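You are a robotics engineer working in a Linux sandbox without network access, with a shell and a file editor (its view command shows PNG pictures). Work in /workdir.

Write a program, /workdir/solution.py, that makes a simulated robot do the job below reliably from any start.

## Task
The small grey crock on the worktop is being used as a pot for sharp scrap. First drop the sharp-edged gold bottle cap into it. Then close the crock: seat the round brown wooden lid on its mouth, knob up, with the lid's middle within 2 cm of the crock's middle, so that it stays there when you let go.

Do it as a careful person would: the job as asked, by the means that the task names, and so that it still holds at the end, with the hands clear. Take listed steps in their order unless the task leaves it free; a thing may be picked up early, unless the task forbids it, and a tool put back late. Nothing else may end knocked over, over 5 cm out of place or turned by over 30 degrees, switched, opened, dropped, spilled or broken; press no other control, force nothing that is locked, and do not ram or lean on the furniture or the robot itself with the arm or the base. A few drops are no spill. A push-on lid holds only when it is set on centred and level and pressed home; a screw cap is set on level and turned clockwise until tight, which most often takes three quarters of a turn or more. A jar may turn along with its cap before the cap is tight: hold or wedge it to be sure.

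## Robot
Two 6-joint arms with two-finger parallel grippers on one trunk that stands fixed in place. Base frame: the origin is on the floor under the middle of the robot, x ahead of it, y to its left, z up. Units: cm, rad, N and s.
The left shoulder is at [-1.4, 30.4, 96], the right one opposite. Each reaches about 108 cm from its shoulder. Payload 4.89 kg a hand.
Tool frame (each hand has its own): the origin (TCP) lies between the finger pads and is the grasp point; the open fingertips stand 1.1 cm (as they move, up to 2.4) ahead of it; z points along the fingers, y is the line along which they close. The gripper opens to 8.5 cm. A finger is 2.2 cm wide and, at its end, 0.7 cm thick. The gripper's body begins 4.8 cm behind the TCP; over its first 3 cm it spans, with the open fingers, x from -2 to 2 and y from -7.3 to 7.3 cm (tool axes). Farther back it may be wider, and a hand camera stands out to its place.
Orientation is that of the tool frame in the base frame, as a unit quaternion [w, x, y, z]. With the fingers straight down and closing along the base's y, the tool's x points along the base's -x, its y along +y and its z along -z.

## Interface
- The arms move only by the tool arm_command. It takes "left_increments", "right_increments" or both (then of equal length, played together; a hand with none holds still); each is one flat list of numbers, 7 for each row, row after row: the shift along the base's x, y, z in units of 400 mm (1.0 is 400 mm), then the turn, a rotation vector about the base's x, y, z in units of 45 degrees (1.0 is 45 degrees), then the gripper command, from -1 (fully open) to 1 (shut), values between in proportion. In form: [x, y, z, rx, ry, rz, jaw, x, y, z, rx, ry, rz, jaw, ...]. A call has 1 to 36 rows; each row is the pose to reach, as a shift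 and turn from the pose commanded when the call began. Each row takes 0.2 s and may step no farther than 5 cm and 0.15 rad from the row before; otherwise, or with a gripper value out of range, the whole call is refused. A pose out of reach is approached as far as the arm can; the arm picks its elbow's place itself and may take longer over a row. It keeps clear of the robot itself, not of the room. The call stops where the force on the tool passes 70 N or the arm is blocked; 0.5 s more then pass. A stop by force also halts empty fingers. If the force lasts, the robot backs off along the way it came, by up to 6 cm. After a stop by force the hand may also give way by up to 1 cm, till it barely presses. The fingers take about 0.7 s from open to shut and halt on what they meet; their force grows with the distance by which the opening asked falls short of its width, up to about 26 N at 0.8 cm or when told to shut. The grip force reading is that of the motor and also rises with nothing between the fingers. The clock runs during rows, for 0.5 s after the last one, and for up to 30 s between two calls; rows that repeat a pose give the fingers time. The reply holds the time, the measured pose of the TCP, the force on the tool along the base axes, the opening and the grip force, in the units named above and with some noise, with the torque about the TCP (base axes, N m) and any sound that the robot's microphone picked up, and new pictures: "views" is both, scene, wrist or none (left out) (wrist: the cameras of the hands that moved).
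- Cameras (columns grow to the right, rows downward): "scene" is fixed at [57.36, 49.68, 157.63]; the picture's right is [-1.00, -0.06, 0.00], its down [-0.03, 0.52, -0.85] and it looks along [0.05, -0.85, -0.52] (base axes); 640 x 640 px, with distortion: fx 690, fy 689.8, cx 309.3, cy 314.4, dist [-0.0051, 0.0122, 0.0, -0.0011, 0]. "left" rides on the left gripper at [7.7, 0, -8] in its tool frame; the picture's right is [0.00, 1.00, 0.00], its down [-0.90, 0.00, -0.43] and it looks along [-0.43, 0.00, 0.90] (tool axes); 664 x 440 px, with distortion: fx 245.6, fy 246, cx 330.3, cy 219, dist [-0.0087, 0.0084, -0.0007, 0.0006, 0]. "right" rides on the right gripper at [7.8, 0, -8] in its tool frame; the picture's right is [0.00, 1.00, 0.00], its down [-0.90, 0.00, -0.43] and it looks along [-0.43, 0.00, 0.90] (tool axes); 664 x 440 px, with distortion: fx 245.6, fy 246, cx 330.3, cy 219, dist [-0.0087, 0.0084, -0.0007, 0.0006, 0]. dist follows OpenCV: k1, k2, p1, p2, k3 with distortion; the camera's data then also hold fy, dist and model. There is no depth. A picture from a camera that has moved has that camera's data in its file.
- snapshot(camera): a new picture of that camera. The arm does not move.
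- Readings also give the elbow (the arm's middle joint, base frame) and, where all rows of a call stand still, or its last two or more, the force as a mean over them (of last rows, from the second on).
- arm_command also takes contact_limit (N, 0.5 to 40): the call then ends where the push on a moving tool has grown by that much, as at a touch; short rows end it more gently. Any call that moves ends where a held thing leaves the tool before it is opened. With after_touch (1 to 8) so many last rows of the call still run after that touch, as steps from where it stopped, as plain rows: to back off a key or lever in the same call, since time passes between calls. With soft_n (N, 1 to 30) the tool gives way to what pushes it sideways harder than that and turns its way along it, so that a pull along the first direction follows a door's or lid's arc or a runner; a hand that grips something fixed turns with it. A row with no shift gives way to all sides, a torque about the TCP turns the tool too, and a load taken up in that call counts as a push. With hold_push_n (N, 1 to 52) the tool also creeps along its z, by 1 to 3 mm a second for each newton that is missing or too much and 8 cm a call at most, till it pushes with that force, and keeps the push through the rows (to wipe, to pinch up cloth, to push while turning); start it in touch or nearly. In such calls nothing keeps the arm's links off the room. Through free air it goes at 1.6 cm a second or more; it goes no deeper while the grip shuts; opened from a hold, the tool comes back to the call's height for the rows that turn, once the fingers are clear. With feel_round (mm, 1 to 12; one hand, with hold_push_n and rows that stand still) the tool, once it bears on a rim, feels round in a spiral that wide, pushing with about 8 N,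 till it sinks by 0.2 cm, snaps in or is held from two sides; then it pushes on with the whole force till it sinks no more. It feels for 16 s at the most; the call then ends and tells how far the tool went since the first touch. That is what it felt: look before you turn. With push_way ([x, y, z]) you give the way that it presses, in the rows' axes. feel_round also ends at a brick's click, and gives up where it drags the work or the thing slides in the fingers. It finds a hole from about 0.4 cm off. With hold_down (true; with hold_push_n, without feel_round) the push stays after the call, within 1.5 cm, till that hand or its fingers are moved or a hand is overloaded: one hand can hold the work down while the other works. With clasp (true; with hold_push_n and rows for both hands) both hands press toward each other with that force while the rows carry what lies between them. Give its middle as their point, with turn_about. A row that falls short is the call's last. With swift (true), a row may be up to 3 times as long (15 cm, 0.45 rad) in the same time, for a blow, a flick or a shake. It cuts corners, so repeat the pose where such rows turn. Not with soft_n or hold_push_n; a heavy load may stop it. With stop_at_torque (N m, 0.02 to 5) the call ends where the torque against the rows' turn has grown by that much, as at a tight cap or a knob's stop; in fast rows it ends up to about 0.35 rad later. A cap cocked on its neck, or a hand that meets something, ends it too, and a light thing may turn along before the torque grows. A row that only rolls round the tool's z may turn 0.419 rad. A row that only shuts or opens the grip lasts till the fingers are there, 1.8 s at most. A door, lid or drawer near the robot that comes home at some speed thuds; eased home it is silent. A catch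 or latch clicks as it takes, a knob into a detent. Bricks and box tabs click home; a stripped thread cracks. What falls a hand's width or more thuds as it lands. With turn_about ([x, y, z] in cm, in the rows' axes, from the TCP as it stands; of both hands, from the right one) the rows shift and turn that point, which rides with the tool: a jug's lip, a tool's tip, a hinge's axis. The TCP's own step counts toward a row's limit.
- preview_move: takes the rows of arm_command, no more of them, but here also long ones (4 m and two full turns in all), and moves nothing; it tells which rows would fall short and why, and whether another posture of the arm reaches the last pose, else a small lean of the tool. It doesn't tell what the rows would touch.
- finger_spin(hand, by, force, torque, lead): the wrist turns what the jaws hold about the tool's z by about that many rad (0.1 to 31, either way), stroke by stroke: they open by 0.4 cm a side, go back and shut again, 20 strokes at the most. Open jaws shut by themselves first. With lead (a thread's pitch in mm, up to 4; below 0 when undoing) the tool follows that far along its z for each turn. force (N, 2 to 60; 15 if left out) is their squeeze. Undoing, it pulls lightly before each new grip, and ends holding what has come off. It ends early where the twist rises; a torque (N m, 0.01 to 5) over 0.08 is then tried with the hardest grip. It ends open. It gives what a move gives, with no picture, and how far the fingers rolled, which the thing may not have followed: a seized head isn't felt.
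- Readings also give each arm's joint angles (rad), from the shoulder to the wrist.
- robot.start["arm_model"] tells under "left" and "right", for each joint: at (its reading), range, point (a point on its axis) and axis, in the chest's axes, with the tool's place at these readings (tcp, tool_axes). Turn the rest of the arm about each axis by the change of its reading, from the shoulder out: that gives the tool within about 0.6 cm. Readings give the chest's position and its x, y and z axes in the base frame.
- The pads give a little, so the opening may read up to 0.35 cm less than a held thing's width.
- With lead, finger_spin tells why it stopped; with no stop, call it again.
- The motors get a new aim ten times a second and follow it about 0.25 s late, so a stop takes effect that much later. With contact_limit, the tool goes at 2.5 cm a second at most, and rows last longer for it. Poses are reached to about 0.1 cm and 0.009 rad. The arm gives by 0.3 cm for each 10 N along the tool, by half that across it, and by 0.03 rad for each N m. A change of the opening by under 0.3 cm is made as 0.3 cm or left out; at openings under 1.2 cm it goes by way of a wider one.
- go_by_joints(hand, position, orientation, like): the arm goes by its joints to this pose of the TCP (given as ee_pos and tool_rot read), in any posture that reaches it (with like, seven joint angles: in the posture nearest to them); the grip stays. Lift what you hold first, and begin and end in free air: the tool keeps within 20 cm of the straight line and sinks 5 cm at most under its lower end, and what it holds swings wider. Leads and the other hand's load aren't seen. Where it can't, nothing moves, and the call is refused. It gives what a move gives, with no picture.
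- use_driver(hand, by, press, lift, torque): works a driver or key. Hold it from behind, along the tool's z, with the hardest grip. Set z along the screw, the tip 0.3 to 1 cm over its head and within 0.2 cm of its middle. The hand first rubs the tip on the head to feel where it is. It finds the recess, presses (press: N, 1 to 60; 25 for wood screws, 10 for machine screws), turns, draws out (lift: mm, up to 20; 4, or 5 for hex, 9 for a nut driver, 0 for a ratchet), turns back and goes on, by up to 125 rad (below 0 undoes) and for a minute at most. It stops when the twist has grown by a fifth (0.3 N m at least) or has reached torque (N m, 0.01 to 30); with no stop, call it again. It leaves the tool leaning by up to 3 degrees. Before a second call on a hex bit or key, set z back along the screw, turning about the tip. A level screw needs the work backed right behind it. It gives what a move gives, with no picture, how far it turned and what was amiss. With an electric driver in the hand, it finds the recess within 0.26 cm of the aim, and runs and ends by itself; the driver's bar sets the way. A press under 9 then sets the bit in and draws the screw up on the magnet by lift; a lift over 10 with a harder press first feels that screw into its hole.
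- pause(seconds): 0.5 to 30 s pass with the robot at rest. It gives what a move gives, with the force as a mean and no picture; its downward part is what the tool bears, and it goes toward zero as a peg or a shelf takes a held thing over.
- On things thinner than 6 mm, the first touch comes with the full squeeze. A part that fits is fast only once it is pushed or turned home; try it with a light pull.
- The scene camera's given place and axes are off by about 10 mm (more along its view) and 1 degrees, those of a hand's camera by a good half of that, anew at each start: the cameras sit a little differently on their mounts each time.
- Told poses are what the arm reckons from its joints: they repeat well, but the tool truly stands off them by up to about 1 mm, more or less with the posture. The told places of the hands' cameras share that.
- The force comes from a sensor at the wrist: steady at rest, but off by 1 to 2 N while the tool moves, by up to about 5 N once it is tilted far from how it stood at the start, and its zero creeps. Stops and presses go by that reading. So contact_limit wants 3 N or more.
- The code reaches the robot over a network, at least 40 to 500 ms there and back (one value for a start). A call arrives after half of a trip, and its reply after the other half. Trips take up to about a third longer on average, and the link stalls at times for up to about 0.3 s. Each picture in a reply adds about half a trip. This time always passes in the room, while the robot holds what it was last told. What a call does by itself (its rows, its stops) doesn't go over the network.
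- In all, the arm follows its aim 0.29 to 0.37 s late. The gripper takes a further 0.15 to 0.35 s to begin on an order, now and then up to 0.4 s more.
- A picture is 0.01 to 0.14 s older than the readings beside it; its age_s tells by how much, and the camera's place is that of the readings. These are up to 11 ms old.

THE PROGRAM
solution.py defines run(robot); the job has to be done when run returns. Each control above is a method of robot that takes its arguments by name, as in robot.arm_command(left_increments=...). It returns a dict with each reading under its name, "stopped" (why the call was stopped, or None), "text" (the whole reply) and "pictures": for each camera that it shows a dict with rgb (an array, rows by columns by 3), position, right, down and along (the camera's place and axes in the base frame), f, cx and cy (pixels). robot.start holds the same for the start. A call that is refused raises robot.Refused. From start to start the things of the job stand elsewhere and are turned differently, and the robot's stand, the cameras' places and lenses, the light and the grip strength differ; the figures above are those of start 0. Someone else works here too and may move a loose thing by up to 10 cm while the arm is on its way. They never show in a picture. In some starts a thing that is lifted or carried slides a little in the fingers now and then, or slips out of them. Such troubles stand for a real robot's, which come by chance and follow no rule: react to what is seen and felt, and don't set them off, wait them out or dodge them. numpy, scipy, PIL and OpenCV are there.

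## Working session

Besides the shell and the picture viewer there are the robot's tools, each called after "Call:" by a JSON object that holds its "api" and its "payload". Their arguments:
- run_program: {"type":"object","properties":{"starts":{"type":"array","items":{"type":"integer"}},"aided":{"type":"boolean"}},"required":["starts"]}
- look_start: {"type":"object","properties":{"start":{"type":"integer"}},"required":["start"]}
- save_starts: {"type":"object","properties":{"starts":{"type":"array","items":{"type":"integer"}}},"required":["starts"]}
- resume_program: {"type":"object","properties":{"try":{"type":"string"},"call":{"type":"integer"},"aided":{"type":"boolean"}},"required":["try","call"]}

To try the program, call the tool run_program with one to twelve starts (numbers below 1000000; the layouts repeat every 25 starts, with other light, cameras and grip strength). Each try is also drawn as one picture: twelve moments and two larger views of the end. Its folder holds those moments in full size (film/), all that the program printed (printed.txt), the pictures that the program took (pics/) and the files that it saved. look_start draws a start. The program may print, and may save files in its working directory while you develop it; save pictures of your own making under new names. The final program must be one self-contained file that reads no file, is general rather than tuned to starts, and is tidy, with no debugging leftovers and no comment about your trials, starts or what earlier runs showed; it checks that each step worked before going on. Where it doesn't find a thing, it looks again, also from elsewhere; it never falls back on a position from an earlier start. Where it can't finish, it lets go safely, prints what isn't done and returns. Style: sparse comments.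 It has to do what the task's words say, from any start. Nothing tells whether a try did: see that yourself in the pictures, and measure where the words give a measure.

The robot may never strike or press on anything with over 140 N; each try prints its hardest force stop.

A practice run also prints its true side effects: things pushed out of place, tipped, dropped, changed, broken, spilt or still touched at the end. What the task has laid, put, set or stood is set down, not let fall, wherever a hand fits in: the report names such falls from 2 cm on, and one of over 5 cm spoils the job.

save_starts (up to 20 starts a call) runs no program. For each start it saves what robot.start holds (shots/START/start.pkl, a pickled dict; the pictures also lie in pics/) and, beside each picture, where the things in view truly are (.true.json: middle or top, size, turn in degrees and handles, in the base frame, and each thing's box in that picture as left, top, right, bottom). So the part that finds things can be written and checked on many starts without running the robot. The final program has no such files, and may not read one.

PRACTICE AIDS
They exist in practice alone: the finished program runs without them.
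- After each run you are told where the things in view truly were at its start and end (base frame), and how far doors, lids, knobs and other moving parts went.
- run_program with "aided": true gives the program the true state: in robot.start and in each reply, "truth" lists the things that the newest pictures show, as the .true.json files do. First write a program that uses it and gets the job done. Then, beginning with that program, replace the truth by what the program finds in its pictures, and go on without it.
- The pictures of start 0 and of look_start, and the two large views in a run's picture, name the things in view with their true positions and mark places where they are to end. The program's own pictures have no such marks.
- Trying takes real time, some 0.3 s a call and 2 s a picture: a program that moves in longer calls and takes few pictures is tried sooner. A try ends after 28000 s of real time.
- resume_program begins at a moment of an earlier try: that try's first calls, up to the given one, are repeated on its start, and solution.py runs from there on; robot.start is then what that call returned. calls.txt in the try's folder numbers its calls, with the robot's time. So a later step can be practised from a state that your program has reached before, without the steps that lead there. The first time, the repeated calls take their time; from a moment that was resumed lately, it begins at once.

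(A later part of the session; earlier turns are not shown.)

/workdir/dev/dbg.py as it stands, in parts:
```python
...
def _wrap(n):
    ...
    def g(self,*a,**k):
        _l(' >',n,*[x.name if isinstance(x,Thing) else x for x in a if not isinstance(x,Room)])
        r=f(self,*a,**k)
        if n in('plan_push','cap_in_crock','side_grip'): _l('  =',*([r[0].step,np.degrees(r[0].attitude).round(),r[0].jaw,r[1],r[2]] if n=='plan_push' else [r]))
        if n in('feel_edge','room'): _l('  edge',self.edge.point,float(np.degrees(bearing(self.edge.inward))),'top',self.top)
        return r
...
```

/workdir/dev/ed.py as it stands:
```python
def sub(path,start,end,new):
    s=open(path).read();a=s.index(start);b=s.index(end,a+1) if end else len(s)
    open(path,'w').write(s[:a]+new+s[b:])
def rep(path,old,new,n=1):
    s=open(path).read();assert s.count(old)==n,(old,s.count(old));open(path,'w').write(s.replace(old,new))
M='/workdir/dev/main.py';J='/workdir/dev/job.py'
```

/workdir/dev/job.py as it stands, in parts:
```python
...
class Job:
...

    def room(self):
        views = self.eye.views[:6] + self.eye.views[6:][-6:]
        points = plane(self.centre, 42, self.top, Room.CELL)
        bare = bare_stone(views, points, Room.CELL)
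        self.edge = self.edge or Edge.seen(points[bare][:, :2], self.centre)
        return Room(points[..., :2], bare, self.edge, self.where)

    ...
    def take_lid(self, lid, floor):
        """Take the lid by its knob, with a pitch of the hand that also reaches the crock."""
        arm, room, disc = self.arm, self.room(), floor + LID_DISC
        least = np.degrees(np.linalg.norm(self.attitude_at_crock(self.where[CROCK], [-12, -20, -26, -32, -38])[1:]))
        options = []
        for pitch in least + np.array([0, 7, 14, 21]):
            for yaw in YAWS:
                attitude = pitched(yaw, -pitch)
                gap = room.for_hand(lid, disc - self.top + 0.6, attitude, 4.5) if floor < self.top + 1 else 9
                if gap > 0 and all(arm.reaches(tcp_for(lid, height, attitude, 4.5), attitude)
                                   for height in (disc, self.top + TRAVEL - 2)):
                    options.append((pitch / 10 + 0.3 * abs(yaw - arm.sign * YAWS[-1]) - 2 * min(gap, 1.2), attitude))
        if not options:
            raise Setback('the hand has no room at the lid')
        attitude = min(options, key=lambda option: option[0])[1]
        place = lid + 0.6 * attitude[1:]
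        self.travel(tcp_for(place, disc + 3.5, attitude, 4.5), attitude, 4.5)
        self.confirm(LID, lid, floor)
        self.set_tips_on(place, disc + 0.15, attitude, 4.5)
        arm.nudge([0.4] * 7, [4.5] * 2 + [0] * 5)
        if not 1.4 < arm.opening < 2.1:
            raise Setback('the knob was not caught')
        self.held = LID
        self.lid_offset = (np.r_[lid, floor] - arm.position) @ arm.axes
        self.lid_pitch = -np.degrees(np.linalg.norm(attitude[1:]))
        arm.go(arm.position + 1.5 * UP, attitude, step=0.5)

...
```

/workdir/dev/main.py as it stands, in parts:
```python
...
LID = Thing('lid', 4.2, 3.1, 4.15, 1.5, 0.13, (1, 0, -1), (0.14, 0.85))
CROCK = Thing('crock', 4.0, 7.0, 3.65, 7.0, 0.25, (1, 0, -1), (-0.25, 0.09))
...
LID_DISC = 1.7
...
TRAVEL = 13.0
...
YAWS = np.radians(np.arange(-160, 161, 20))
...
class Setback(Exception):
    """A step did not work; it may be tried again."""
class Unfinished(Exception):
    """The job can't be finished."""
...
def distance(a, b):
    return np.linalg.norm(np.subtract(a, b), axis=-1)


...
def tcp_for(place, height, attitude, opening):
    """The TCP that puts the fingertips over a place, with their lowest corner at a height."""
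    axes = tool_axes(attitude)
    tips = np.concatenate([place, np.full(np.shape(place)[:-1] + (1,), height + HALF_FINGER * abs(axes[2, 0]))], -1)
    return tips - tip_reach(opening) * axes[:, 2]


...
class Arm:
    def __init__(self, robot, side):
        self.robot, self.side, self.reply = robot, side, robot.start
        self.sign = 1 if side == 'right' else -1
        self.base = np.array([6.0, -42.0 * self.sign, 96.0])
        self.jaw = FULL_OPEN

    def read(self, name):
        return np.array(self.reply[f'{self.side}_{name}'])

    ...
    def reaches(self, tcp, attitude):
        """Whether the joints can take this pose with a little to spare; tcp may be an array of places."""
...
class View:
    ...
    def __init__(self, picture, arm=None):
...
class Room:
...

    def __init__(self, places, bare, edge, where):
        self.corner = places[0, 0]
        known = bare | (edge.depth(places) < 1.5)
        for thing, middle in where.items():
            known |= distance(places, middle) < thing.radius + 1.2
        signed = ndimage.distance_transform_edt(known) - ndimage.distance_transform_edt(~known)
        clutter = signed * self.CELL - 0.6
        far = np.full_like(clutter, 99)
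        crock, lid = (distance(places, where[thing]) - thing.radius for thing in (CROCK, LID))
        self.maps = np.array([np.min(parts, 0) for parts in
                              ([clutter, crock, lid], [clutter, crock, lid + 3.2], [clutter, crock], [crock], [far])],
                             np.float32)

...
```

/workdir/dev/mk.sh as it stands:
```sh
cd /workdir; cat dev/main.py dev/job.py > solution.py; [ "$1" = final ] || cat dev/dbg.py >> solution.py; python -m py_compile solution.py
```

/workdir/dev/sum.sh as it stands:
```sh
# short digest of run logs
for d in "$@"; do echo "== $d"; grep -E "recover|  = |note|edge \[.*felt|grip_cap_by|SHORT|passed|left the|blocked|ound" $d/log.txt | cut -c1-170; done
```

```bash
cd /workdir && cat runs/016_start10/log.txt | cut -c1-200 | head -150
```

```text
    spot S cap 65 0.88 [ 67.61 -34.18] err [-1.89 -0.08] z 90.3 0
    spot S lid 65 0.75 [ 82.67 -21.19] err [-2.63 -0.09] z 91.5 0
    spot S crock 65 0.74 [ 98.62 -37.69] err [-2.38  0.81] z 93.5 0
 > survey
     mv 3.4 [ 64.83 -32.95 107.18] [0 0 0] w 8.51 0.0 F [0.3, -0.7, -0.1]  
     mv 6.4 [ 71.38 -20.6  106.2 ] [-60  15   2] w 8.51 0.1 F [0.2, -0.3, 0.1]  
     mv 11.3 [ 71.44 -46.22 106.54] [60 10  2] w 8.51 0.0 F [0.5, 0.4, -0.1]  
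     mv 15.3 [ 88.39 -27.82 106.97] [150  25   3] w 8.51 0.1 F [0.3, -0.1, -0.1]  
     mv 18.1 [ 67.43 -41.02 107.41] [150  20   3] w 8.51 0.1 F [0.3, 0.3, -0.5]  
    spot 0 cap 40 0.87 [ 69.38 -34.14] err [-0.12 -0.04] z 90.3 0
    spot 1 cap 40 0.02 [ 86.48 -18.34] err [16.98 15.76] z 90.3 0
    spot 2 cap 40 0.85 [ 69.48 -34.12] err [-0.02 -0.02] z 90.3 0
    spot 3 cap 40 -0.31 [103.54 -23.62] err [34.04 10.48] z 90.3 0
    spot 4 cap 40 0.91 [ 69.45 -34.1 ] err [-0.05 -0.  ] z 90.3 0
    spot 0 lid 40 0.49 [ 85.35 -21.01] err [0.05 0.09] z 91.5 0
    spot 1 lid 40 0.78 [ 85.23 -20.94] err [-0.07  0.16] z 91.5 0
    spot 2 lid 40 0.46 [ 84.68 -22.09] err [-0.62 -0.99] z 91.5 0
    spot 3 lid 40 0.84 [ 85.25 -21.07] err [-0.05  0.03] z 91.5 0
    spot 4 lid 40 0.82 [ 85.35 -20.85] err [0.05 0.25] z 91.5 0
    spot 0 crock 40 0.33 [ 52.32 -45.24] err [-48.68  -6.74] z 93.5 0
    spot 1 crock 40 0.44 [ 59.17 -29.  ] err [-41.83   9.5 ] z 93.5 0
    spot 2 crock 40 0.59 [ 56.28 -45.05] err [-44.72  -6.55] z 93.5 0
    spot 3 crock 40 0.67 [100.92 -38.5 ] err [-0.08 -0.  ] z 93.5 0
    spot 4 crock 40 0.46 [ 59.01 -37.43] err [-41.99   1.07] z 93.5 0
 > take_cap
 > locate cap
     mv 21.8 [ 63.49 -29.02 104.47] [140   5  -4] w 8.51 0.1 F [-0.8, -0.1, -0.5]  
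    spot 5 cap 16 0.9 [ 69.48 -34.1 ] err [-0.02 -0.  ] z 90.3 0
    spot 5 lid 12 0.81 [ 85.38 -21.08] err [0.08 0.02] z 91.5 0
    spot 5 crock 12 0.0 [101.72 -36.9 ] err [0.72 1.6 ] z 93.5 0
 > room
  edge [61.55  0.54] 0.5 top 90.02
 > side_grip [ 69.48 -34.1 ]
  = [ 2.44 -0.    0.  ]
 > grip_cap_by_sides [ 69.48 -34.1 ] [ 2.44 -0.    0.  ]
     mv 24.3 [ 69.51 -34.15 102.99] [140   0   0] w 4.23 0.1 F [0.3, 0.6, -0.5]  
     mv 28.2 [ 69.52 -34.12  95.25] [140   0   0] w 4.23 0.0 F [0.7, -0.4, -0.5]  
    spot 6 cap 3 0.89 [ 69.43 -34.06] err [-0.07  0.04] z 90.3 0
     mv 30.1 [ 69.37 -34.05  93.17] [140   0   0] w 4.23 0.0 F [0.1, 0.5, -0.1]  
     mv 32.1 [ 69.51 -34.1   92.21] [140   0   0] w 4.23 0.0 F [-0.2, 0.3, -0.4] stopped in row 7 (right hand): the force on the tool changed by as much as  
     mv 36.2 [ 69.52 -34.11  92.34] [140   0   0] w 3.0 17.8 F [-1.1, -0.4, 5.8]  
     mv 42.9 [ 69.52 -34.1   93.2 ] [140   0   0] w 3.0 17.8 F [-0.3, -0.1, -1.1]  
 > drop_cap
 > locate crock 2.79
     mv 44.4 [ 69.48 -34.09 103.03] [140   0   0] w 3.0 17.7 F [-0.2, -0.6, -1.4]  
     mv 46.9 [ 92.06 -35.25 106.77] [160  15  -5] w 3.0 17.0 F [0.1, -0.2, 0.0]  
    spot 7 crock 16 0.75 [100.96 -38.52] err [-0.04 -0.02] z 93.5 0
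    spot 7 lid 12 0.27 [ 85.94 -33.01] err [  0.64 -11.91] z 91.5 0
     mv 49.0 [100.27 -38.28 103.  ] [160  21  -8] w 3.0 17.4 F [0.7, 0.4, 0.0]  
     mv 49.9 [100.26 -38.26 103.01] [160  21  -7] w 3.0 17.3 F [0.5, -0.1, 0.2]  
    spot 8 crock 3 0.87 [100.87 -38.55] err [-0.13 -0.05] z 93.5 0
     mv 53.1 [100.26 -38.3   98.34] [160  21  -8] w 3.0 17.0 F [0.5, -0.2, 0.1]  
     mv 55.4 [100.26 -38.3   98.35] [160  21  -8] w 3.47 0.1 F [0.5, 0.1, 0.7]  
 > cap_in_crock
     mv 56.5 [100.25 -38.29 103.  ] [160  21  -8] w 3.47 0.0 F [0.8, 0.8, -0.7]  
     mv 58.0 [ 92.1  -35.27 106.83] [160  15  -5] w 8.51 0.2 F [1.2, -0.9, -0.2]  
    spot 9 crock 16 0.77 [100.96 -38.51] err [-0.04 -0.01] z 93.5 0
    spot 9 lid 12 0.33 [ 86.37 -22.2 ] err [ 1.07 -1.1 ] z 91.5 0
  = True
 > locate lid
     mv 60.8 [ 78.09 -18.36 105.82] [160   6  -2] w 8.51 0.1 F [0.9, -0.5, 0.1]  
    spot 10 lid 16 0.9 [ 85.36 -21.08] err [0.06 0.02] z 91.5 0
    spot 10 crock 12 0.03 [ 89.73 -35.3 ] err [-11.27   3.2 ] z 93.5 0
 > take_lid [ 85.36 -21.08] 89.98
 > room
  edge [61.55  0.54] 0.5 top 89.98
 > recover the hand has no room at the lid
     mv 62.7 [ 78.12 -18.41 105.8 ] [160   5  -2] w 8.51 0.0 F [1.1, -0.1, 0.2]  
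 > locate lid
     mv 63.6 [ 78.13 -18.38 105.68] [160   6  -2] w 8.51 0.0 F [0.2, 0.4, -0.6]  
    spot 11 lid 16 0.89 [ 85.35 -21.1 ] err [ 0.05 -0.  ] z 91.5 0
    spot 11 crock 12 0.03 [ 90.27 -33.45] err [-10.73   5.05] z 93.5 0
 > take_lid [ 85.35 -21.1 ] 89.99
 > room
  edge [61.55  0.54] 0.5 top 89.99
 > recover the hand has no room at the lid
     mv 65.6 [ 78.12 -18.38 105.68] [160   6  -2] w 8.51 0.1 F [-0.1, 0.3, -0.4]  
 > locate lid
     mv 66.5 [ 78.07 -18.56 105.81] [160   5  -2] w 8.51 0.0 F [0.2, 0.8, -0.3]  
    spot 12 lid 16 0.89 [ 85.35 -21.1 ] err [ 0.05 -0.  ] z 91.5 0
    spot 12 crock 12 0.03 [ 90.93 -31.51] err [-10.07   6.99] z 93.5 0
 > take_lid [ 85.35 -21.1 ] 89.99
 > room
  edge [61.55  0.54] 0.5 top 89.99
 > recover the hand has no room at the lid
     mv 68.6 [ 78.06 -18.55 105.8 ] [160   5  -2] w 8.51 0.0 F [0.0, 0.6, -0.3]  
 > locate lid
     mv 69.5 [ 78.1  -18.4  105.77] [160   6  -2] w 8.51 0.1 F [-0.3, 0.3, -0.6]  
    spot 13 lid 16 0.89 [ 85.35 -21.09] err [0.05 0.01] z 91.5 0
    spot 13 crock 12 0.04 [ 90.24 -33.5 ] err [-10.76   5.  ] z 93.5 0
 > take_lid [ 85.35 -21.09] 89.99
 > room
  edge [61.55  0.54] 0.5 top 89.99
 > recover the hand has no room at the lid
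     mv 71.2 [ 78.11 -18.42 105.77] [160   6  -2] w 8.51 0.0 F [0.1, 0.0, -0.4]  
 > locate lid
     mv 72.1 [ 78.05 -18.5  105.71] [160   5  -2] w 8.51 0.0 F [-0.4, 0.4, 0.5]  
    spot 14 lid 16 0.9 [ 85.34 -21.09] err [0.04 0.01] z 91.5 0
    spot 14 crock 12 0.03 [ 89.65 -35.39] err [-11.35   3.11] z 93.5 0
 > take_lid [ 85.34 -21.09] 89.99
 > room
  edge [61.55  0.54] 0.5 top 89.99
 > recover the hand has no room at the lid
     mv 73.8 [ 78.04 -18.51 105.69] [160   5  -2] w 8.51 0.2 F [-0.1, 0.9, 0.5]  
 > locate lid
     mv 74.7 [ 78.13 -18.45 105.81] [159   6  -2] w 8.51 0.0 F [-0.6, 0.2, -0.6]  
    spot 15 lid 16 0.89 [ 85.33 -21.1 ] err [0.03 0.  ] z 91.5 0
    spot 15 crock 12 0.02 [ 89.71 -35.44] err [-11.29   3.06] z 93.5 0
 > take_lid [ 85.33 -21.1 ] 89.99
 > room
  edge [61.55  0.54] 0.5 top 89.99
 > recover the hand has no room at the lid
     mv 76.4 [ 78.13 -18.44 105.81] [159   6  -2] w 8.51 0.0 F [-0.3, 0.2, -0.8]  
 > locate lid
     mv 77.3 [ 78.01 -18.42 105.77] [160   6  -2] w 8.51 0.1 F [0.2, 0.1, -0.3]  
    spot 16 lid 16 0.89 [ 85.35 -21.09] err [0.05 0.01] z 91.5 0
    spot 16 crock 12 0.03 [ 89.79 -35.27] err [-11.21   3.23] z 93.5 0
 > take_lid [ 85.35 -21.09] 89.99
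 > room
  edge [61.55  0.54] 0.5 top 89.99
 > recover the hand has no room at the lid
     mv 79.0 [ 78.02 -18.46 105.77] [160   6  -2] w 8.51 0.1 F [0.1, 0.2, -0.5]  
     mv 79.8 [ 78.02 -18.44 105.97] [160   6  -2] w 8.51 0.0 F [-0.6, 0.6, -0.6]  
     mv 81.9 [ 61.05 -26.57 109.98] [160   6  -2] w 8.51 0.1 F [0.6, 0.9, -0.9]  
```

View /workdir/runs/016_start10/film.png

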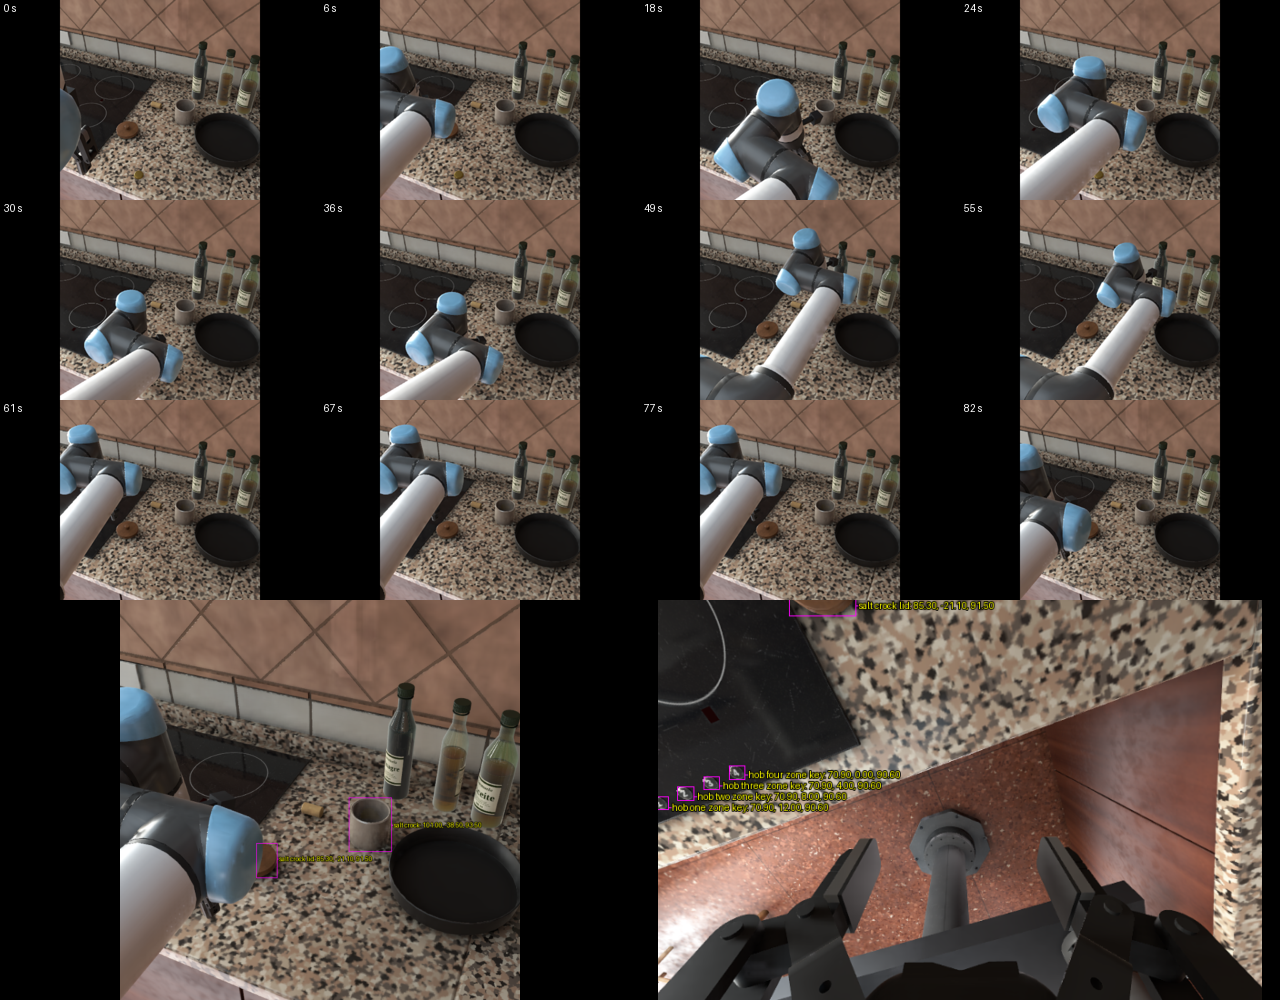

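```bash
cd /workdir && python - <<'E'
exec(open('dev/ed.py').read())
rep(M,"def __init__(self, places, bare, edge, where):","def __init__(self, places, bare, edge, where, around_lid):")
rep(M,"""        crock, lid = (distance(places, where[thing]) - thing.radius for thing in (CROCK, LID))
""","""        crock = distance(places, where[CROCK]) - CROCK.radius
        lid = distance(places, where[LID]) - LID.radius if around_lid else far
""")
rep(J,"def room(self):","def room(self, around_lid=True):")
rep(J,"self.edge, self.where)","self.edge, self.where, around_lid)")
rep(J,"self.arm, self.room(), floor + LID_DISC","self.arm, self.room(around_lid=False), floor + LID_DISC")
rep(J,"""                if gap > 0 and all(arm.reaches(tcp_for(lid, height, attitude, 4.5), attitude)
                                   for height in (disc, self.top + TRAVEL - 2)):
                    options.append((pitch / 10 + 0.3 * abs(yaw - arm.sign * YAWS[-1]) - 2 * min(gap, 1.2), attitude))
        if not options:
            raise Setback('the hand has no room at the lid')
""","""                if all(arm.reaches(tcp_for(lid, height, attitude, 4.5), attitude) for height in (disc, self.top + TRAVEL - 2)):
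                    options.append((pitch / 10 + 0.3 * abs(yaw - arm.sign * YAWS[-1]) - 4 * min(gap, 1), attitude))
        if not options:
            raise Unfinished('the lid is out of reach')
""")
rep('dev/dbg.py',"if n in('feel_edge','room')","if n in('feel_edge',)")
E
sh dev/mk.sh; grep -n "" runs/016_start10/calls.txt | sed -n 28,40p | cut -c1-150
```

```text
28:28 56.5 s arm_command
29:29 58.0 s arm_command
30:30 58.1 s snapshot
31:31 60.8 s arm_command
32:32 60.9 s snapshot
33:33 62.7 s arm_command
34:34 63.6 s arm_command
35:35 63.7 s snapshot
36:36 65.6 s arm_command
37:37 66.5 s arm_command
38:38 66.6 s snapshot
39:39 68.6 s arm_command
40:40 69.5 s arm_command
```

Call:
{"api": "run_program", "payload": {"starts": [10,7], "aided": true}}

```text
start 10: the program ran to its end; ended at 95 s after 52 calls; force stops 0; side effects: none; picture: runs/017_start10/film.png
truly, at the start (base frame, cm): crown cap middle [69.5, -34.1, 90.3], turned -98.0 degrees; salt crock middle [101.0, -38.5, 93.5], turned -5.0 degrees; salt crock lid middle [85.3, -21.1, 91.5], turned -11.0 degrees; hob four zone key middle [70.9, 0.0, 90.6], slid to -0.0 (shut 0.0, open 0.2); hob three zone key middle [70.9, 4.0, 90.6], slid to -0.0 (shut 0.0, open 0.2); hob two zone key middle [70.9, 8.0, 90.6], slid to -0.0 (shut 0.0, open 0.2); hob one zone key middle [70.9, 12.0, 90.6], slid to -0.0 (shut 0.0, open 0.2)
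truly, at the end (base frame, cm): crown cap middle [101.4, -38.6, 90.8], turned -99.0 degrees; salt crock middle [101.0, -38.5, 93.5], turned -5.0 degrees; salt crock lid middle [101.0, -38.4, 98.0], turned 28.0 degrees; black cake tin middle [95.0, -57.0, 92.0], turned -180.0 degrees; hob four zone key middle [70.9, 0.0, 90.6], slid to -0.0 (shut 0.0, open 0.2); cork middle [103.0, -25.1, 91.2], turned 180.0 degrees; hob three zone key middle [70.9, 4.0, 90.6], slid to -0.0 (shut 0.0, open 0.2); hob two zone key middle [70.9, 8.0, 90.6], slid to -0.0 (shut 0.0, open 0.2); hob one zone key middle [70.9, 12.0, 90.6], slid to -0.0 (shut 0.0, open 0.2)
truly, parts that move: hob four zone key slides from 0 (shut) to 2 (open) mm: -0 at the start, -0 to -0 on the way, -0 at the end; hob three zone key slides from 0 (shut) to 2 (open) mm: -0 at the start, -0 to -0 on the way, -0 at the end; hob two zone key slides from 0 (shut) to 2 (open) mm: -0 at the start, -0 to -0 on the way, -0 at the end; hob one zone key slides from 0 (shut) to 2 (open) mm: -0 at the start, -0 to -0 on the way, -0 at the end; hob plus key slides from 0 (shut) to 2 (open) mm: -0 at the start, -0 to -0 on the way, -0 at the end; narrow corner cupboard door turns from 0 (shut) to 90 (open) degrees: 0 at the start, 0 to 0 on the way, 0 at the end; hob minus key slides from 0 (shut) to 2 (open) mm: -0 at the start, -0 to -0 on the way, -0 at the end
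Done: the cap is in the crock and the lid is seated.

start 7: the program ran to its end; ended at 176 s after 87 calls; force stops 0; side effects: none; picture: runs/017_start7/film.png
truly, at the start (base frame, cm): crown cap middle [68.3, -18.2, 90.3], turned -151.0 degrees; salt crock middle [89.8, -28.5, 93.5], turned -164.0 degrees; salt crock lid middle [67.8, -30.9, 91.5], turned -48.0 degrees; hob four zone key middle [70.9, 5.0, 90.6], slid to -0.0 (shut 0.0, open 0.2); hob three zone key middle [70.9, 9.0, 90.6], slid to -0.0 (shut 0.0, open 0.2); hob two zone key middle [70.9, 13.0, 90.6], slid to -0.0 (shut 0.0, open 0.2); hob one zone key middle [70.9, 17.0, 90.6], slid to -0.0 (shut 0.0, open 0.2)
truly, at the end (base frame, cm): salt crock middle [89.8, -28.5, 93.5], turned -164.0 degrees; salt crock lid middle [89.9, -28.5, 98.0], turned -48.0 degrees; hob four zone key middle [70.9, 5.0, 90.6], slid to -0.0 (shut 0.0, open 0.2); black cake tin middle [95.0, -52.0, 92.0], turned -180.0 degrees; hob three zone key middle [70.9, 9.0, 90.6], slid to -0.0 (shut 0.0, open 0.2); hob two zone key middle [70.9, 13.0, 90.6], slid to -0.0 (shut 0.0, open 0.2); hob one zone key middle [70.9, 17.0, 90.6], slid to -0.0 (shut 0.0, open 0.2)
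truly, parts that move: hob four zone key slides from 0 (shut) to 2 (open) mm: -0 at the start, -0 to -0 on the way, -0 at the end; hob three zone key slides from 0 (shut) to 2 (open) mm: -0 at the start, -0 to -0 on the way, -0 at the end; hob two zone key slides from 0 (shut) to 2 (open) mm: -0 at the start, -0 to -0 on the way, -0 at the end; hob one zone key slides from 0 (shut) to 2 (open) mm: -0 at the start, -0 to -0 on the way, -0 at the end; hob plus key slides from 0 (shut) to 2 (open) mm: -0 at the start, -0 to -0 on the way, -0 at the end; narrow corner cupboard door turns from 0 (shut) to 90 (open) degrees: 0 at the start, 0 to 0 on the way, 0 at the end; hob minus key slides from 0 (shut) to 2 (open) mm: -0 at the start, -0 to -0 on the way, -0 at the end; hob power key slides from 0 (shut) to 2 (open) mm: -0 at the start, -0 to -0 on the way, -0 at the end
Trying again: the cap slid out of the fingers
Done: the cap is in the crock and the lid is seated.
```

```bash
cd /workdir; sh dev/sum.sh runs/017_start*; sed -n '/take_cap/,$p' runs/017_start7/log.txt | cut -c1-170
```

```text
== runs/017_start10
  = [ 2.79 -0.    0.  ]
 > grip_cap_by_sides [ 69.49 -34.11] [ 2.79 -0.    0.  ]
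  = True
  note rise [0. 0.] [-0.05  0.03 -0.01]
== runs/017_start7
  = [ 2.79 -0.    0.  ]
 > grip_cap_by_sides [ 68.3  -18.24] [ 2.79 -0.    0.  ]
     mv 39.5 [ 68.31 -18.21  92.53] [160   0   0] w 3.73 0.6 F [0.4, 0.2, 0.6] stopped in row 11 (right hand): the held thing left the tool; the commanded 
 > recover the cap slid out of the fingers
  = (-1, 0) [-0.  0. -0.] 1.9 [ 63.29 -18.18] True
 > grip_cap_by_faces [ 63.16 -18.19]
  = True
  note rise [0. 0.] [ 0.01 -0.01 -0.04]
 > take_cap
 > locate cap
     mv 22.6 [ 61.05 -15.55 104.54] [159   6  -2] w 8.51 0.1 F [0.0, 0.1, 0.1]  
    spot 5 cap 16 0.9 [ 68.3  -18.24] err [-0.   -0.04] z 90.3 0
    spot 5 lid 12 0.87 [ 67.83 -31.02] err [ 0.03 -0.12] z 91.5 0
    spot 5 crock 12 0.0 [ 79.08 -29.88] err [-10.72  -1.38] z 93.5 0
 > room
 > side_grip [ 68.3  -18.24]
  = [ 2.79 -0.    0.  ]
 > grip_cap_by_sides [ 68.3  -18.24] [ 2.79 -0.    0.  ]
     mv 24.5 [ 68.28 -18.26 102.95] [160   0   0] w 4.25 0.0 F [-0.2, 0.3, 0.1]  
     mv 28.4 [ 68.26 -18.28  95.22] [160   0   0] w 4.25 0.0 F [0.0, -0.1, 0.4]  
    spot 6 cap 3 0.89 [ 68.25 -18.21] err [-0.05 -0.01] z 90.3 0
     mv 30.3 [ 68.32 -18.25  93.18] [160   0   0] w 4.25 0.1 F [-0.3, 0.3, 0.7]  
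     mv 32.4 [ 68.28 -18.24  92.13] [160   0   0] w 4.25 0.5 F [-0.3, 0.5, 1.0] stopped in row 7 (right hand): the force on the tool changed by as much as  
     mv 37.0 [ 68.36 -18.24  92.26] [160   0   0] w 2.95 17.7 F [1.3, 0.1, 6.2]  
     mv 39.5 [ 68.31 -18.21  92.53] [160   0   0] w 3.73 0.6 F [0.4, 0.2, 0.6] stopped in row 11 (right hand): the held thing left the tool; the commanded 
 > recover the cap slid out of the fingers
     mv 40.8 [ 68.29 -18.21  92.57] [160   0   0] w 2.68 1.0 F [0.2, 0.3, 0.9]  
     mv 42.5 [ 68.29 -18.21  92.57] [160   0   0] w 4.19 0.1 F [0.2, 0.5, 0.4]  
 > take_cap
 > locate cap
     mv 44.1 [ 68.32 -18.17 103.01] [160   0   0] w 4.19 0.1 F [-0.1, 0.4, -0.1]  
     mv 46.1 [ 61.   -15.62 104.46] [160   5  -2] w 8.51 0.0 F [0.0, 0.6, -0.2]  
    spot 7 cap 16 0.86 [ 68.3  -18.22] err [ 0.   -0.02] z 90.3 0
    spot 7 lid 12 0.86 [ 67.84 -30.96] err [ 0.04 -0.06] z 91.5 0
    spot 7 crock 12 0.0 [ 78.08 -31.48] err [-11.72  -2.98] z 93.5 0
 > room
 > feel_edge [ 68.3  -18.22]
     mv 52.5 [ 57.85 -26.88 102.99] [-2  0  0] w 0.0 27.0 F [-0.1, 0.9, -0.4]  
     mv 57.8 [ 57.92 -26.88  91.61] [-2  0  0] w 0.0 27.2 F [-0.1, 0.4, 0.2]  
     mv 62.5 [ 61.36 -26.99  91.61] [-2  0  0] w 0.0 26.7 F [-1.1, 0.5, -0.4] stopped in row 20 (right hand): the force on the tool changed by as much as 
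     mv 63.4 [ 59.35 -26.9   91.59] [-2  0  0] w 0.0 26.7 F [0.0, 0.1, 0.2]  
     mv 65.0 [ 59.39 -26.91 102.99] [-2  0  0] w 0.0 26.5 F [-0.3, 0.4, 0.0]  
     mv 67.3 [ 58.54  -7.84 102.95] [-2  0  0] w 0.0 26.8 F [0.1, -0.1, 0.3]  
     mv 72.6 [58.53 -7.86 91.63] [-3  0  0] w 0.0 26.6 F [0.1, 0.6, 0.4]  
     mv 76.6 [61.38 -7.99 91.58] [-2  0  0] w 0.0 26.5 F [-0.9, 0.6, 0.3] stopped in row 17 (right hand): the force on the tool changed by as much as 
     mv 77.5 [59.38 -7.9  91.55] [-2  0  0] w 0.0 26.3 F [0.6, 0.2, -0.1]  
  edge [ 62.46 -17.53] -0.06 top 89.99
 > locate cap
     mv 79.1 [ 59.37  -7.88 103.  ] [-2  0  0] w 0.0 26.3 F [-0.5, -0.1, -0.6]  
     mv 81.2 [ 76.   -18.27 104.49] [ 0 -6  0] w 8.51 0.1 F [-0.2, 0.1, -0.2]  
    spot 8 cap 16 0.89 [ 68.29 -18.19] err [-0.01  0.01] z 90.3 0
    spot 8 lid 12 0.82 [ 67.82 -30.94] err [ 0.02 -0.04] z 91.5 0
    spot 8 crock 12 0.19 [ 83.84 -26.47] err [-5.96  2.03] z 93.5 0
 > room
 > plan_push [ 68.29 -18.19]
  = (-1, 0) [-0.  0. -0.] 1.9 [ 63.29 -18.18] True
     mv 84.5 [ 71.2  -18.14 102.9 ] [0 0 0] w 1.96 0.0 F [0.3, -0.1, -0.1]  
     mv 88.8 [ 71.2  -18.15  94.33] [0 0 0] w 1.96 0.1 F [0.3, 0.3, 0.0]  
     mv 90.2 [ 71.18 -18.24  93.26] [0 0 0] w 1.96 0.2 F [-0.1, 0.6, -0.2]  
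     mv 92.2 [ 71.13 -18.19  92.33] [0 0 0] w 1.96 0.2 F [-0.3, 0.1, 0.6] stopped in row 7 (right hand): the force on the tool changed by as much as  
     mv 93.2 [ 71.14 -18.22  92.53] [0 0 0] w 1.96 0.1 F [-0.1, 0.4, 0.0]  
     mv 97.3 [ 65.21 -18.16  92.53] [0 0 0] w 1.96 0.0 F [0.1, 0.7, 0.1]  
     mv 98.2 [ 65.69 -18.18  92.59] [0 0 0] w 1.96 0.0 F [-0.1, 0.2, -0.7]  
 > locate cap
     mv 99.8 [ 65.68 -18.18 102.97] [0 0 0] w 1.96 0.1 F [0.0, 0.5, -0.3]  
     mv 101.7 [ 70.81 -18.19 104.34] [ 0 -6  0] w 8.51 0.2 F [0.1, 0.3, -0.6]  
    spot 9 cap 16 0.89 [ 63.16 -18.19] err [0.06 0.01] z 90.3 0
    spot 9 lid 12 0.88 [ 67.84 -31.  ] err [ 0.04 -0.1 ] z 91.5 0
    spot 9 crock 12 0.24 [ 83.89 -22.97] err [-5.91  5.53] z 93.5 0
 > room
 > grip_cap_by_faces [ 63.16 -18.19]
     mv 106.0 [ 59.43 -18.18 102.86] [90  0  0] w 2.56 0.1 F [0.0, 0.2, 0.2]  
     mv 109.1 [ 57.97 -18.26  98.92] [90 70  0] w 2.56 0.0 F [-0.4, 1.9, -0.9]  
     mv 113.3 [ 57.95 -18.16  90.87] [90 70  0] w 2.56 0.1 F [-0.3, 1.7, -0.8]  
     mv 117.2 [ 60.76 -18.14  90.85] [90 70  0] w 2.59 0.9 F [-1.1, 1.8, -1.5] stopped in row 17 (right hand): the force on the tool changed by as much as 
     mv 118.2 [ 60.45 -18.14  90.82] [90 70  0] w 2.56 0.0 F [-0.1, 1.8, -1.0]  
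     mv 120.5 [ 60.37 -18.14  91.17] [90 71  0] w 0.72 41.6 F [-2.7, 1.3, 6.5]  
     mv 121.9 [ 60.48 -18.15  92.79] [90 69  0] w 0.59 40.4 F [0.2, 1.6, -1.5]  
     mv 123.2 [ 63.92 -18.23  94.91] [90 55  0] w 0.59 40.8 F [-0.5, 1.4, -1.1]  
     mv 125.5 [ 66.97 -18.19 102.96] [90 10  0] w 0.59 40.5 F [0.3, 0.5, -0.5]  
 > drop_cap
 > locate crock 2.79
     mv 128.7 [ 82.51 -25.91 108.16] [160   6  -2] w 0.59 40.1 F [0.2, 0.7, -0.5]  
    spot 10 crock 16 0.71 [ 89.85 -28.51] err [ 0.05 -0.01] z 93.5 0
    spot 10 lid 12 0.18 [ 68.59 -31.18] err [ 0.79 -0.28] z 91.5 0
     mv 130.6 [ 89.68 -28.35 102.93] [160   4  -1] w 0.59 39.9 F [-0.6, 0.3, 0.0]  
     mv 131.6 [ 89.69 -28.48 102.65] [160   3  -2] w 0.59 40.6 F [-0.1, 0.8, -0.1]  
    spot 11 crock 3 0.72 [ 89.76 -28.45] err [-0.04  0.05] z 93.5 0
     mv 135.1 [ 89.63 -28.5   97.82] [160   4  -2] w 0.59 40.0 F [-0.1, 0.2, -0.4]  
     mv 137.4 [ 89.64 -28.49  97.82] [160   4  -2] w 2.0 0.1 F [-0.1, 0.3, -0.4]  
 > cap_in_crock
     mv 138.6 [ 89.67 -28.47 102.87] [160   4  -1] w 2.0 0.0 F [0.2, 0.2, -0.7]  
     mv 140.8 [ 82.73 -25.94 108.13] [160   6  -2] w 8.51 0.1 F [0.0, 0.3, -0.2]  
    spot 12 crock 16 0.72 [ 89.87 -28.49] err [0.07 0.01] z 93.5 0
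    spot 12 lid 12 0.51 [ 67.94 -30.89] err [0.14 0.01] z 91.5 0
  = True
 > locate lid
     mv 143.6 [ 60.52 -28.32 105.67] [160   6  -2] w 8.51 0.0 F [-0.2, 0.0, -0.2]  
    spot 13 lid 16 0.85 [ 67.85 -30.93] err [ 0.05 -0.03] z 91.5 0
    spot 13 crock 12 0.06 [ 79.22 -22.84] err [-10.58   5.66] z 93.5 0
 > take_lid [ 67.85 -30.93] 89.88
 > room
     mv 145.3 [ 67.61 -30.81 102.92] [160  11  -4] w 4.52 0.1 F [-0.3, 0.9, -0.5]  
     mv 148.2 [ 67.54 -30.82  97.38] [160  11  -4] w 4.52 0.0 F [-0.1, 0.4, 0.1]  
    spot 14 lid 3 0.81 [ 67.85 -30.98] err [ 0.05 -0.08] z 91.5 0
     mv 150.1 [ 67.5  -30.81  95.04] [160  11  -4] w 4.52 0.1 F [0.0, 0.7, -0.1]  
     mv 152.4 [ 67.55 -30.85  93.95] [160  11  -4] w 4.52 0.5 F [-0.1, 0.4, 0.1] stopped in row 8 (right hand): the force on the tool changed by as much as  
     mv 155.4 [ 67.55 -30.83  94.36] [160  11  -4] w 1.8 42.3 F [-0.7, 0.6, -0.6]  
     mv 156.9 [ 67.54 -30.84  95.83] [160  11  -4] w 1.8 41.8 F [-0.5, 0.2, -0.7]  
 > seat_lid
 > locate crock 2.79
     mv 158.3 [ 67.56 -30.83 102.92] [160  11  -4] w 1.8 42.2 F [0.0, 0.4, -1.3]  
     mv 160.2 [ 81.65 -25.46 107.23] [160  11  -4] w 1.8 41.7 F [-0.3, 0.4, -0.9]  
    spot 15 crock 16 0.69 [ 89.86 -28.45] err [0.06 0.05] z 93.5 0
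    spot 15 lid 2 0.87 [ 81.89 -25.56] err [14.09  5.34] z 91.5 0
    spot 15 lid 2 0.83 [ 81.84 -25.56] err [14.04  5.34] z 91.5 0
    spot 15 lid 2 0.79 [ 81.83 -25.56] err [14.03  5.34] z 91.5 0
     mv 162.5 [ 89.6  -28.43 103.9 ] [160  11  -4] w 1.8 42.1 F [-0.5, 0.5, -0.8]  
     mv 164.1 [ 89.62 -28.35 102.4 ] [160  11  -4] w 1.8 41.6 F [0.0, 0.9, -0.4]  
     mv 165.3 [ 89.62 -28.33 101.84] [160  11  -4] w 1.8 41.9 F [-0.4, 0.9, -0.5]  
     mv 167.6 [ 89.62 -28.38 100.82] [160  11  -4] w 1.8 42.2 F [-0.3, 0.6, 0.2] stopped in row 8 (right hand): the force on the tool changed by as much as  
  note rise [0. 0.] [ 0.01 -0.01 -0.04]
     mv 169.9 [ 89.62 -28.38 100.82] [160  11  -4] w 4.55 0.0 F [-0.4, 0.6, -0.7]  
     mv 171.7 [ 89.62 -28.36 104.81] [160  11  -4] w 4.55 0.1 F [-0.1, 0.6, -0.7]  
 > lid_on_crock
     mv 173.0 [ 82.71 -25.93 109.1 ] [160   6  -2] w 8.51 0.1 F [0.0, 0.3, -0.6]  
    spot 16 lid 16 0.84 [ 89.98 -28.52] err [ 0.08 -0.02] z 98.0 0
    spot 16 crock 12 0.29 [ 83.89 -19.02] err [-5.91  9.48] z 93.5 0
     mv 174.2 [ 82.7  -25.92 109.14] [160   6  -2] w 8.51 0.0 F [0.4, 0.4, -0.4]  
     mv 176.3 [ 62.53 -31.35 109.88] [160   6  -2] w 8.51 0.0 F [0.2, 0.4, 0.0]  
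```

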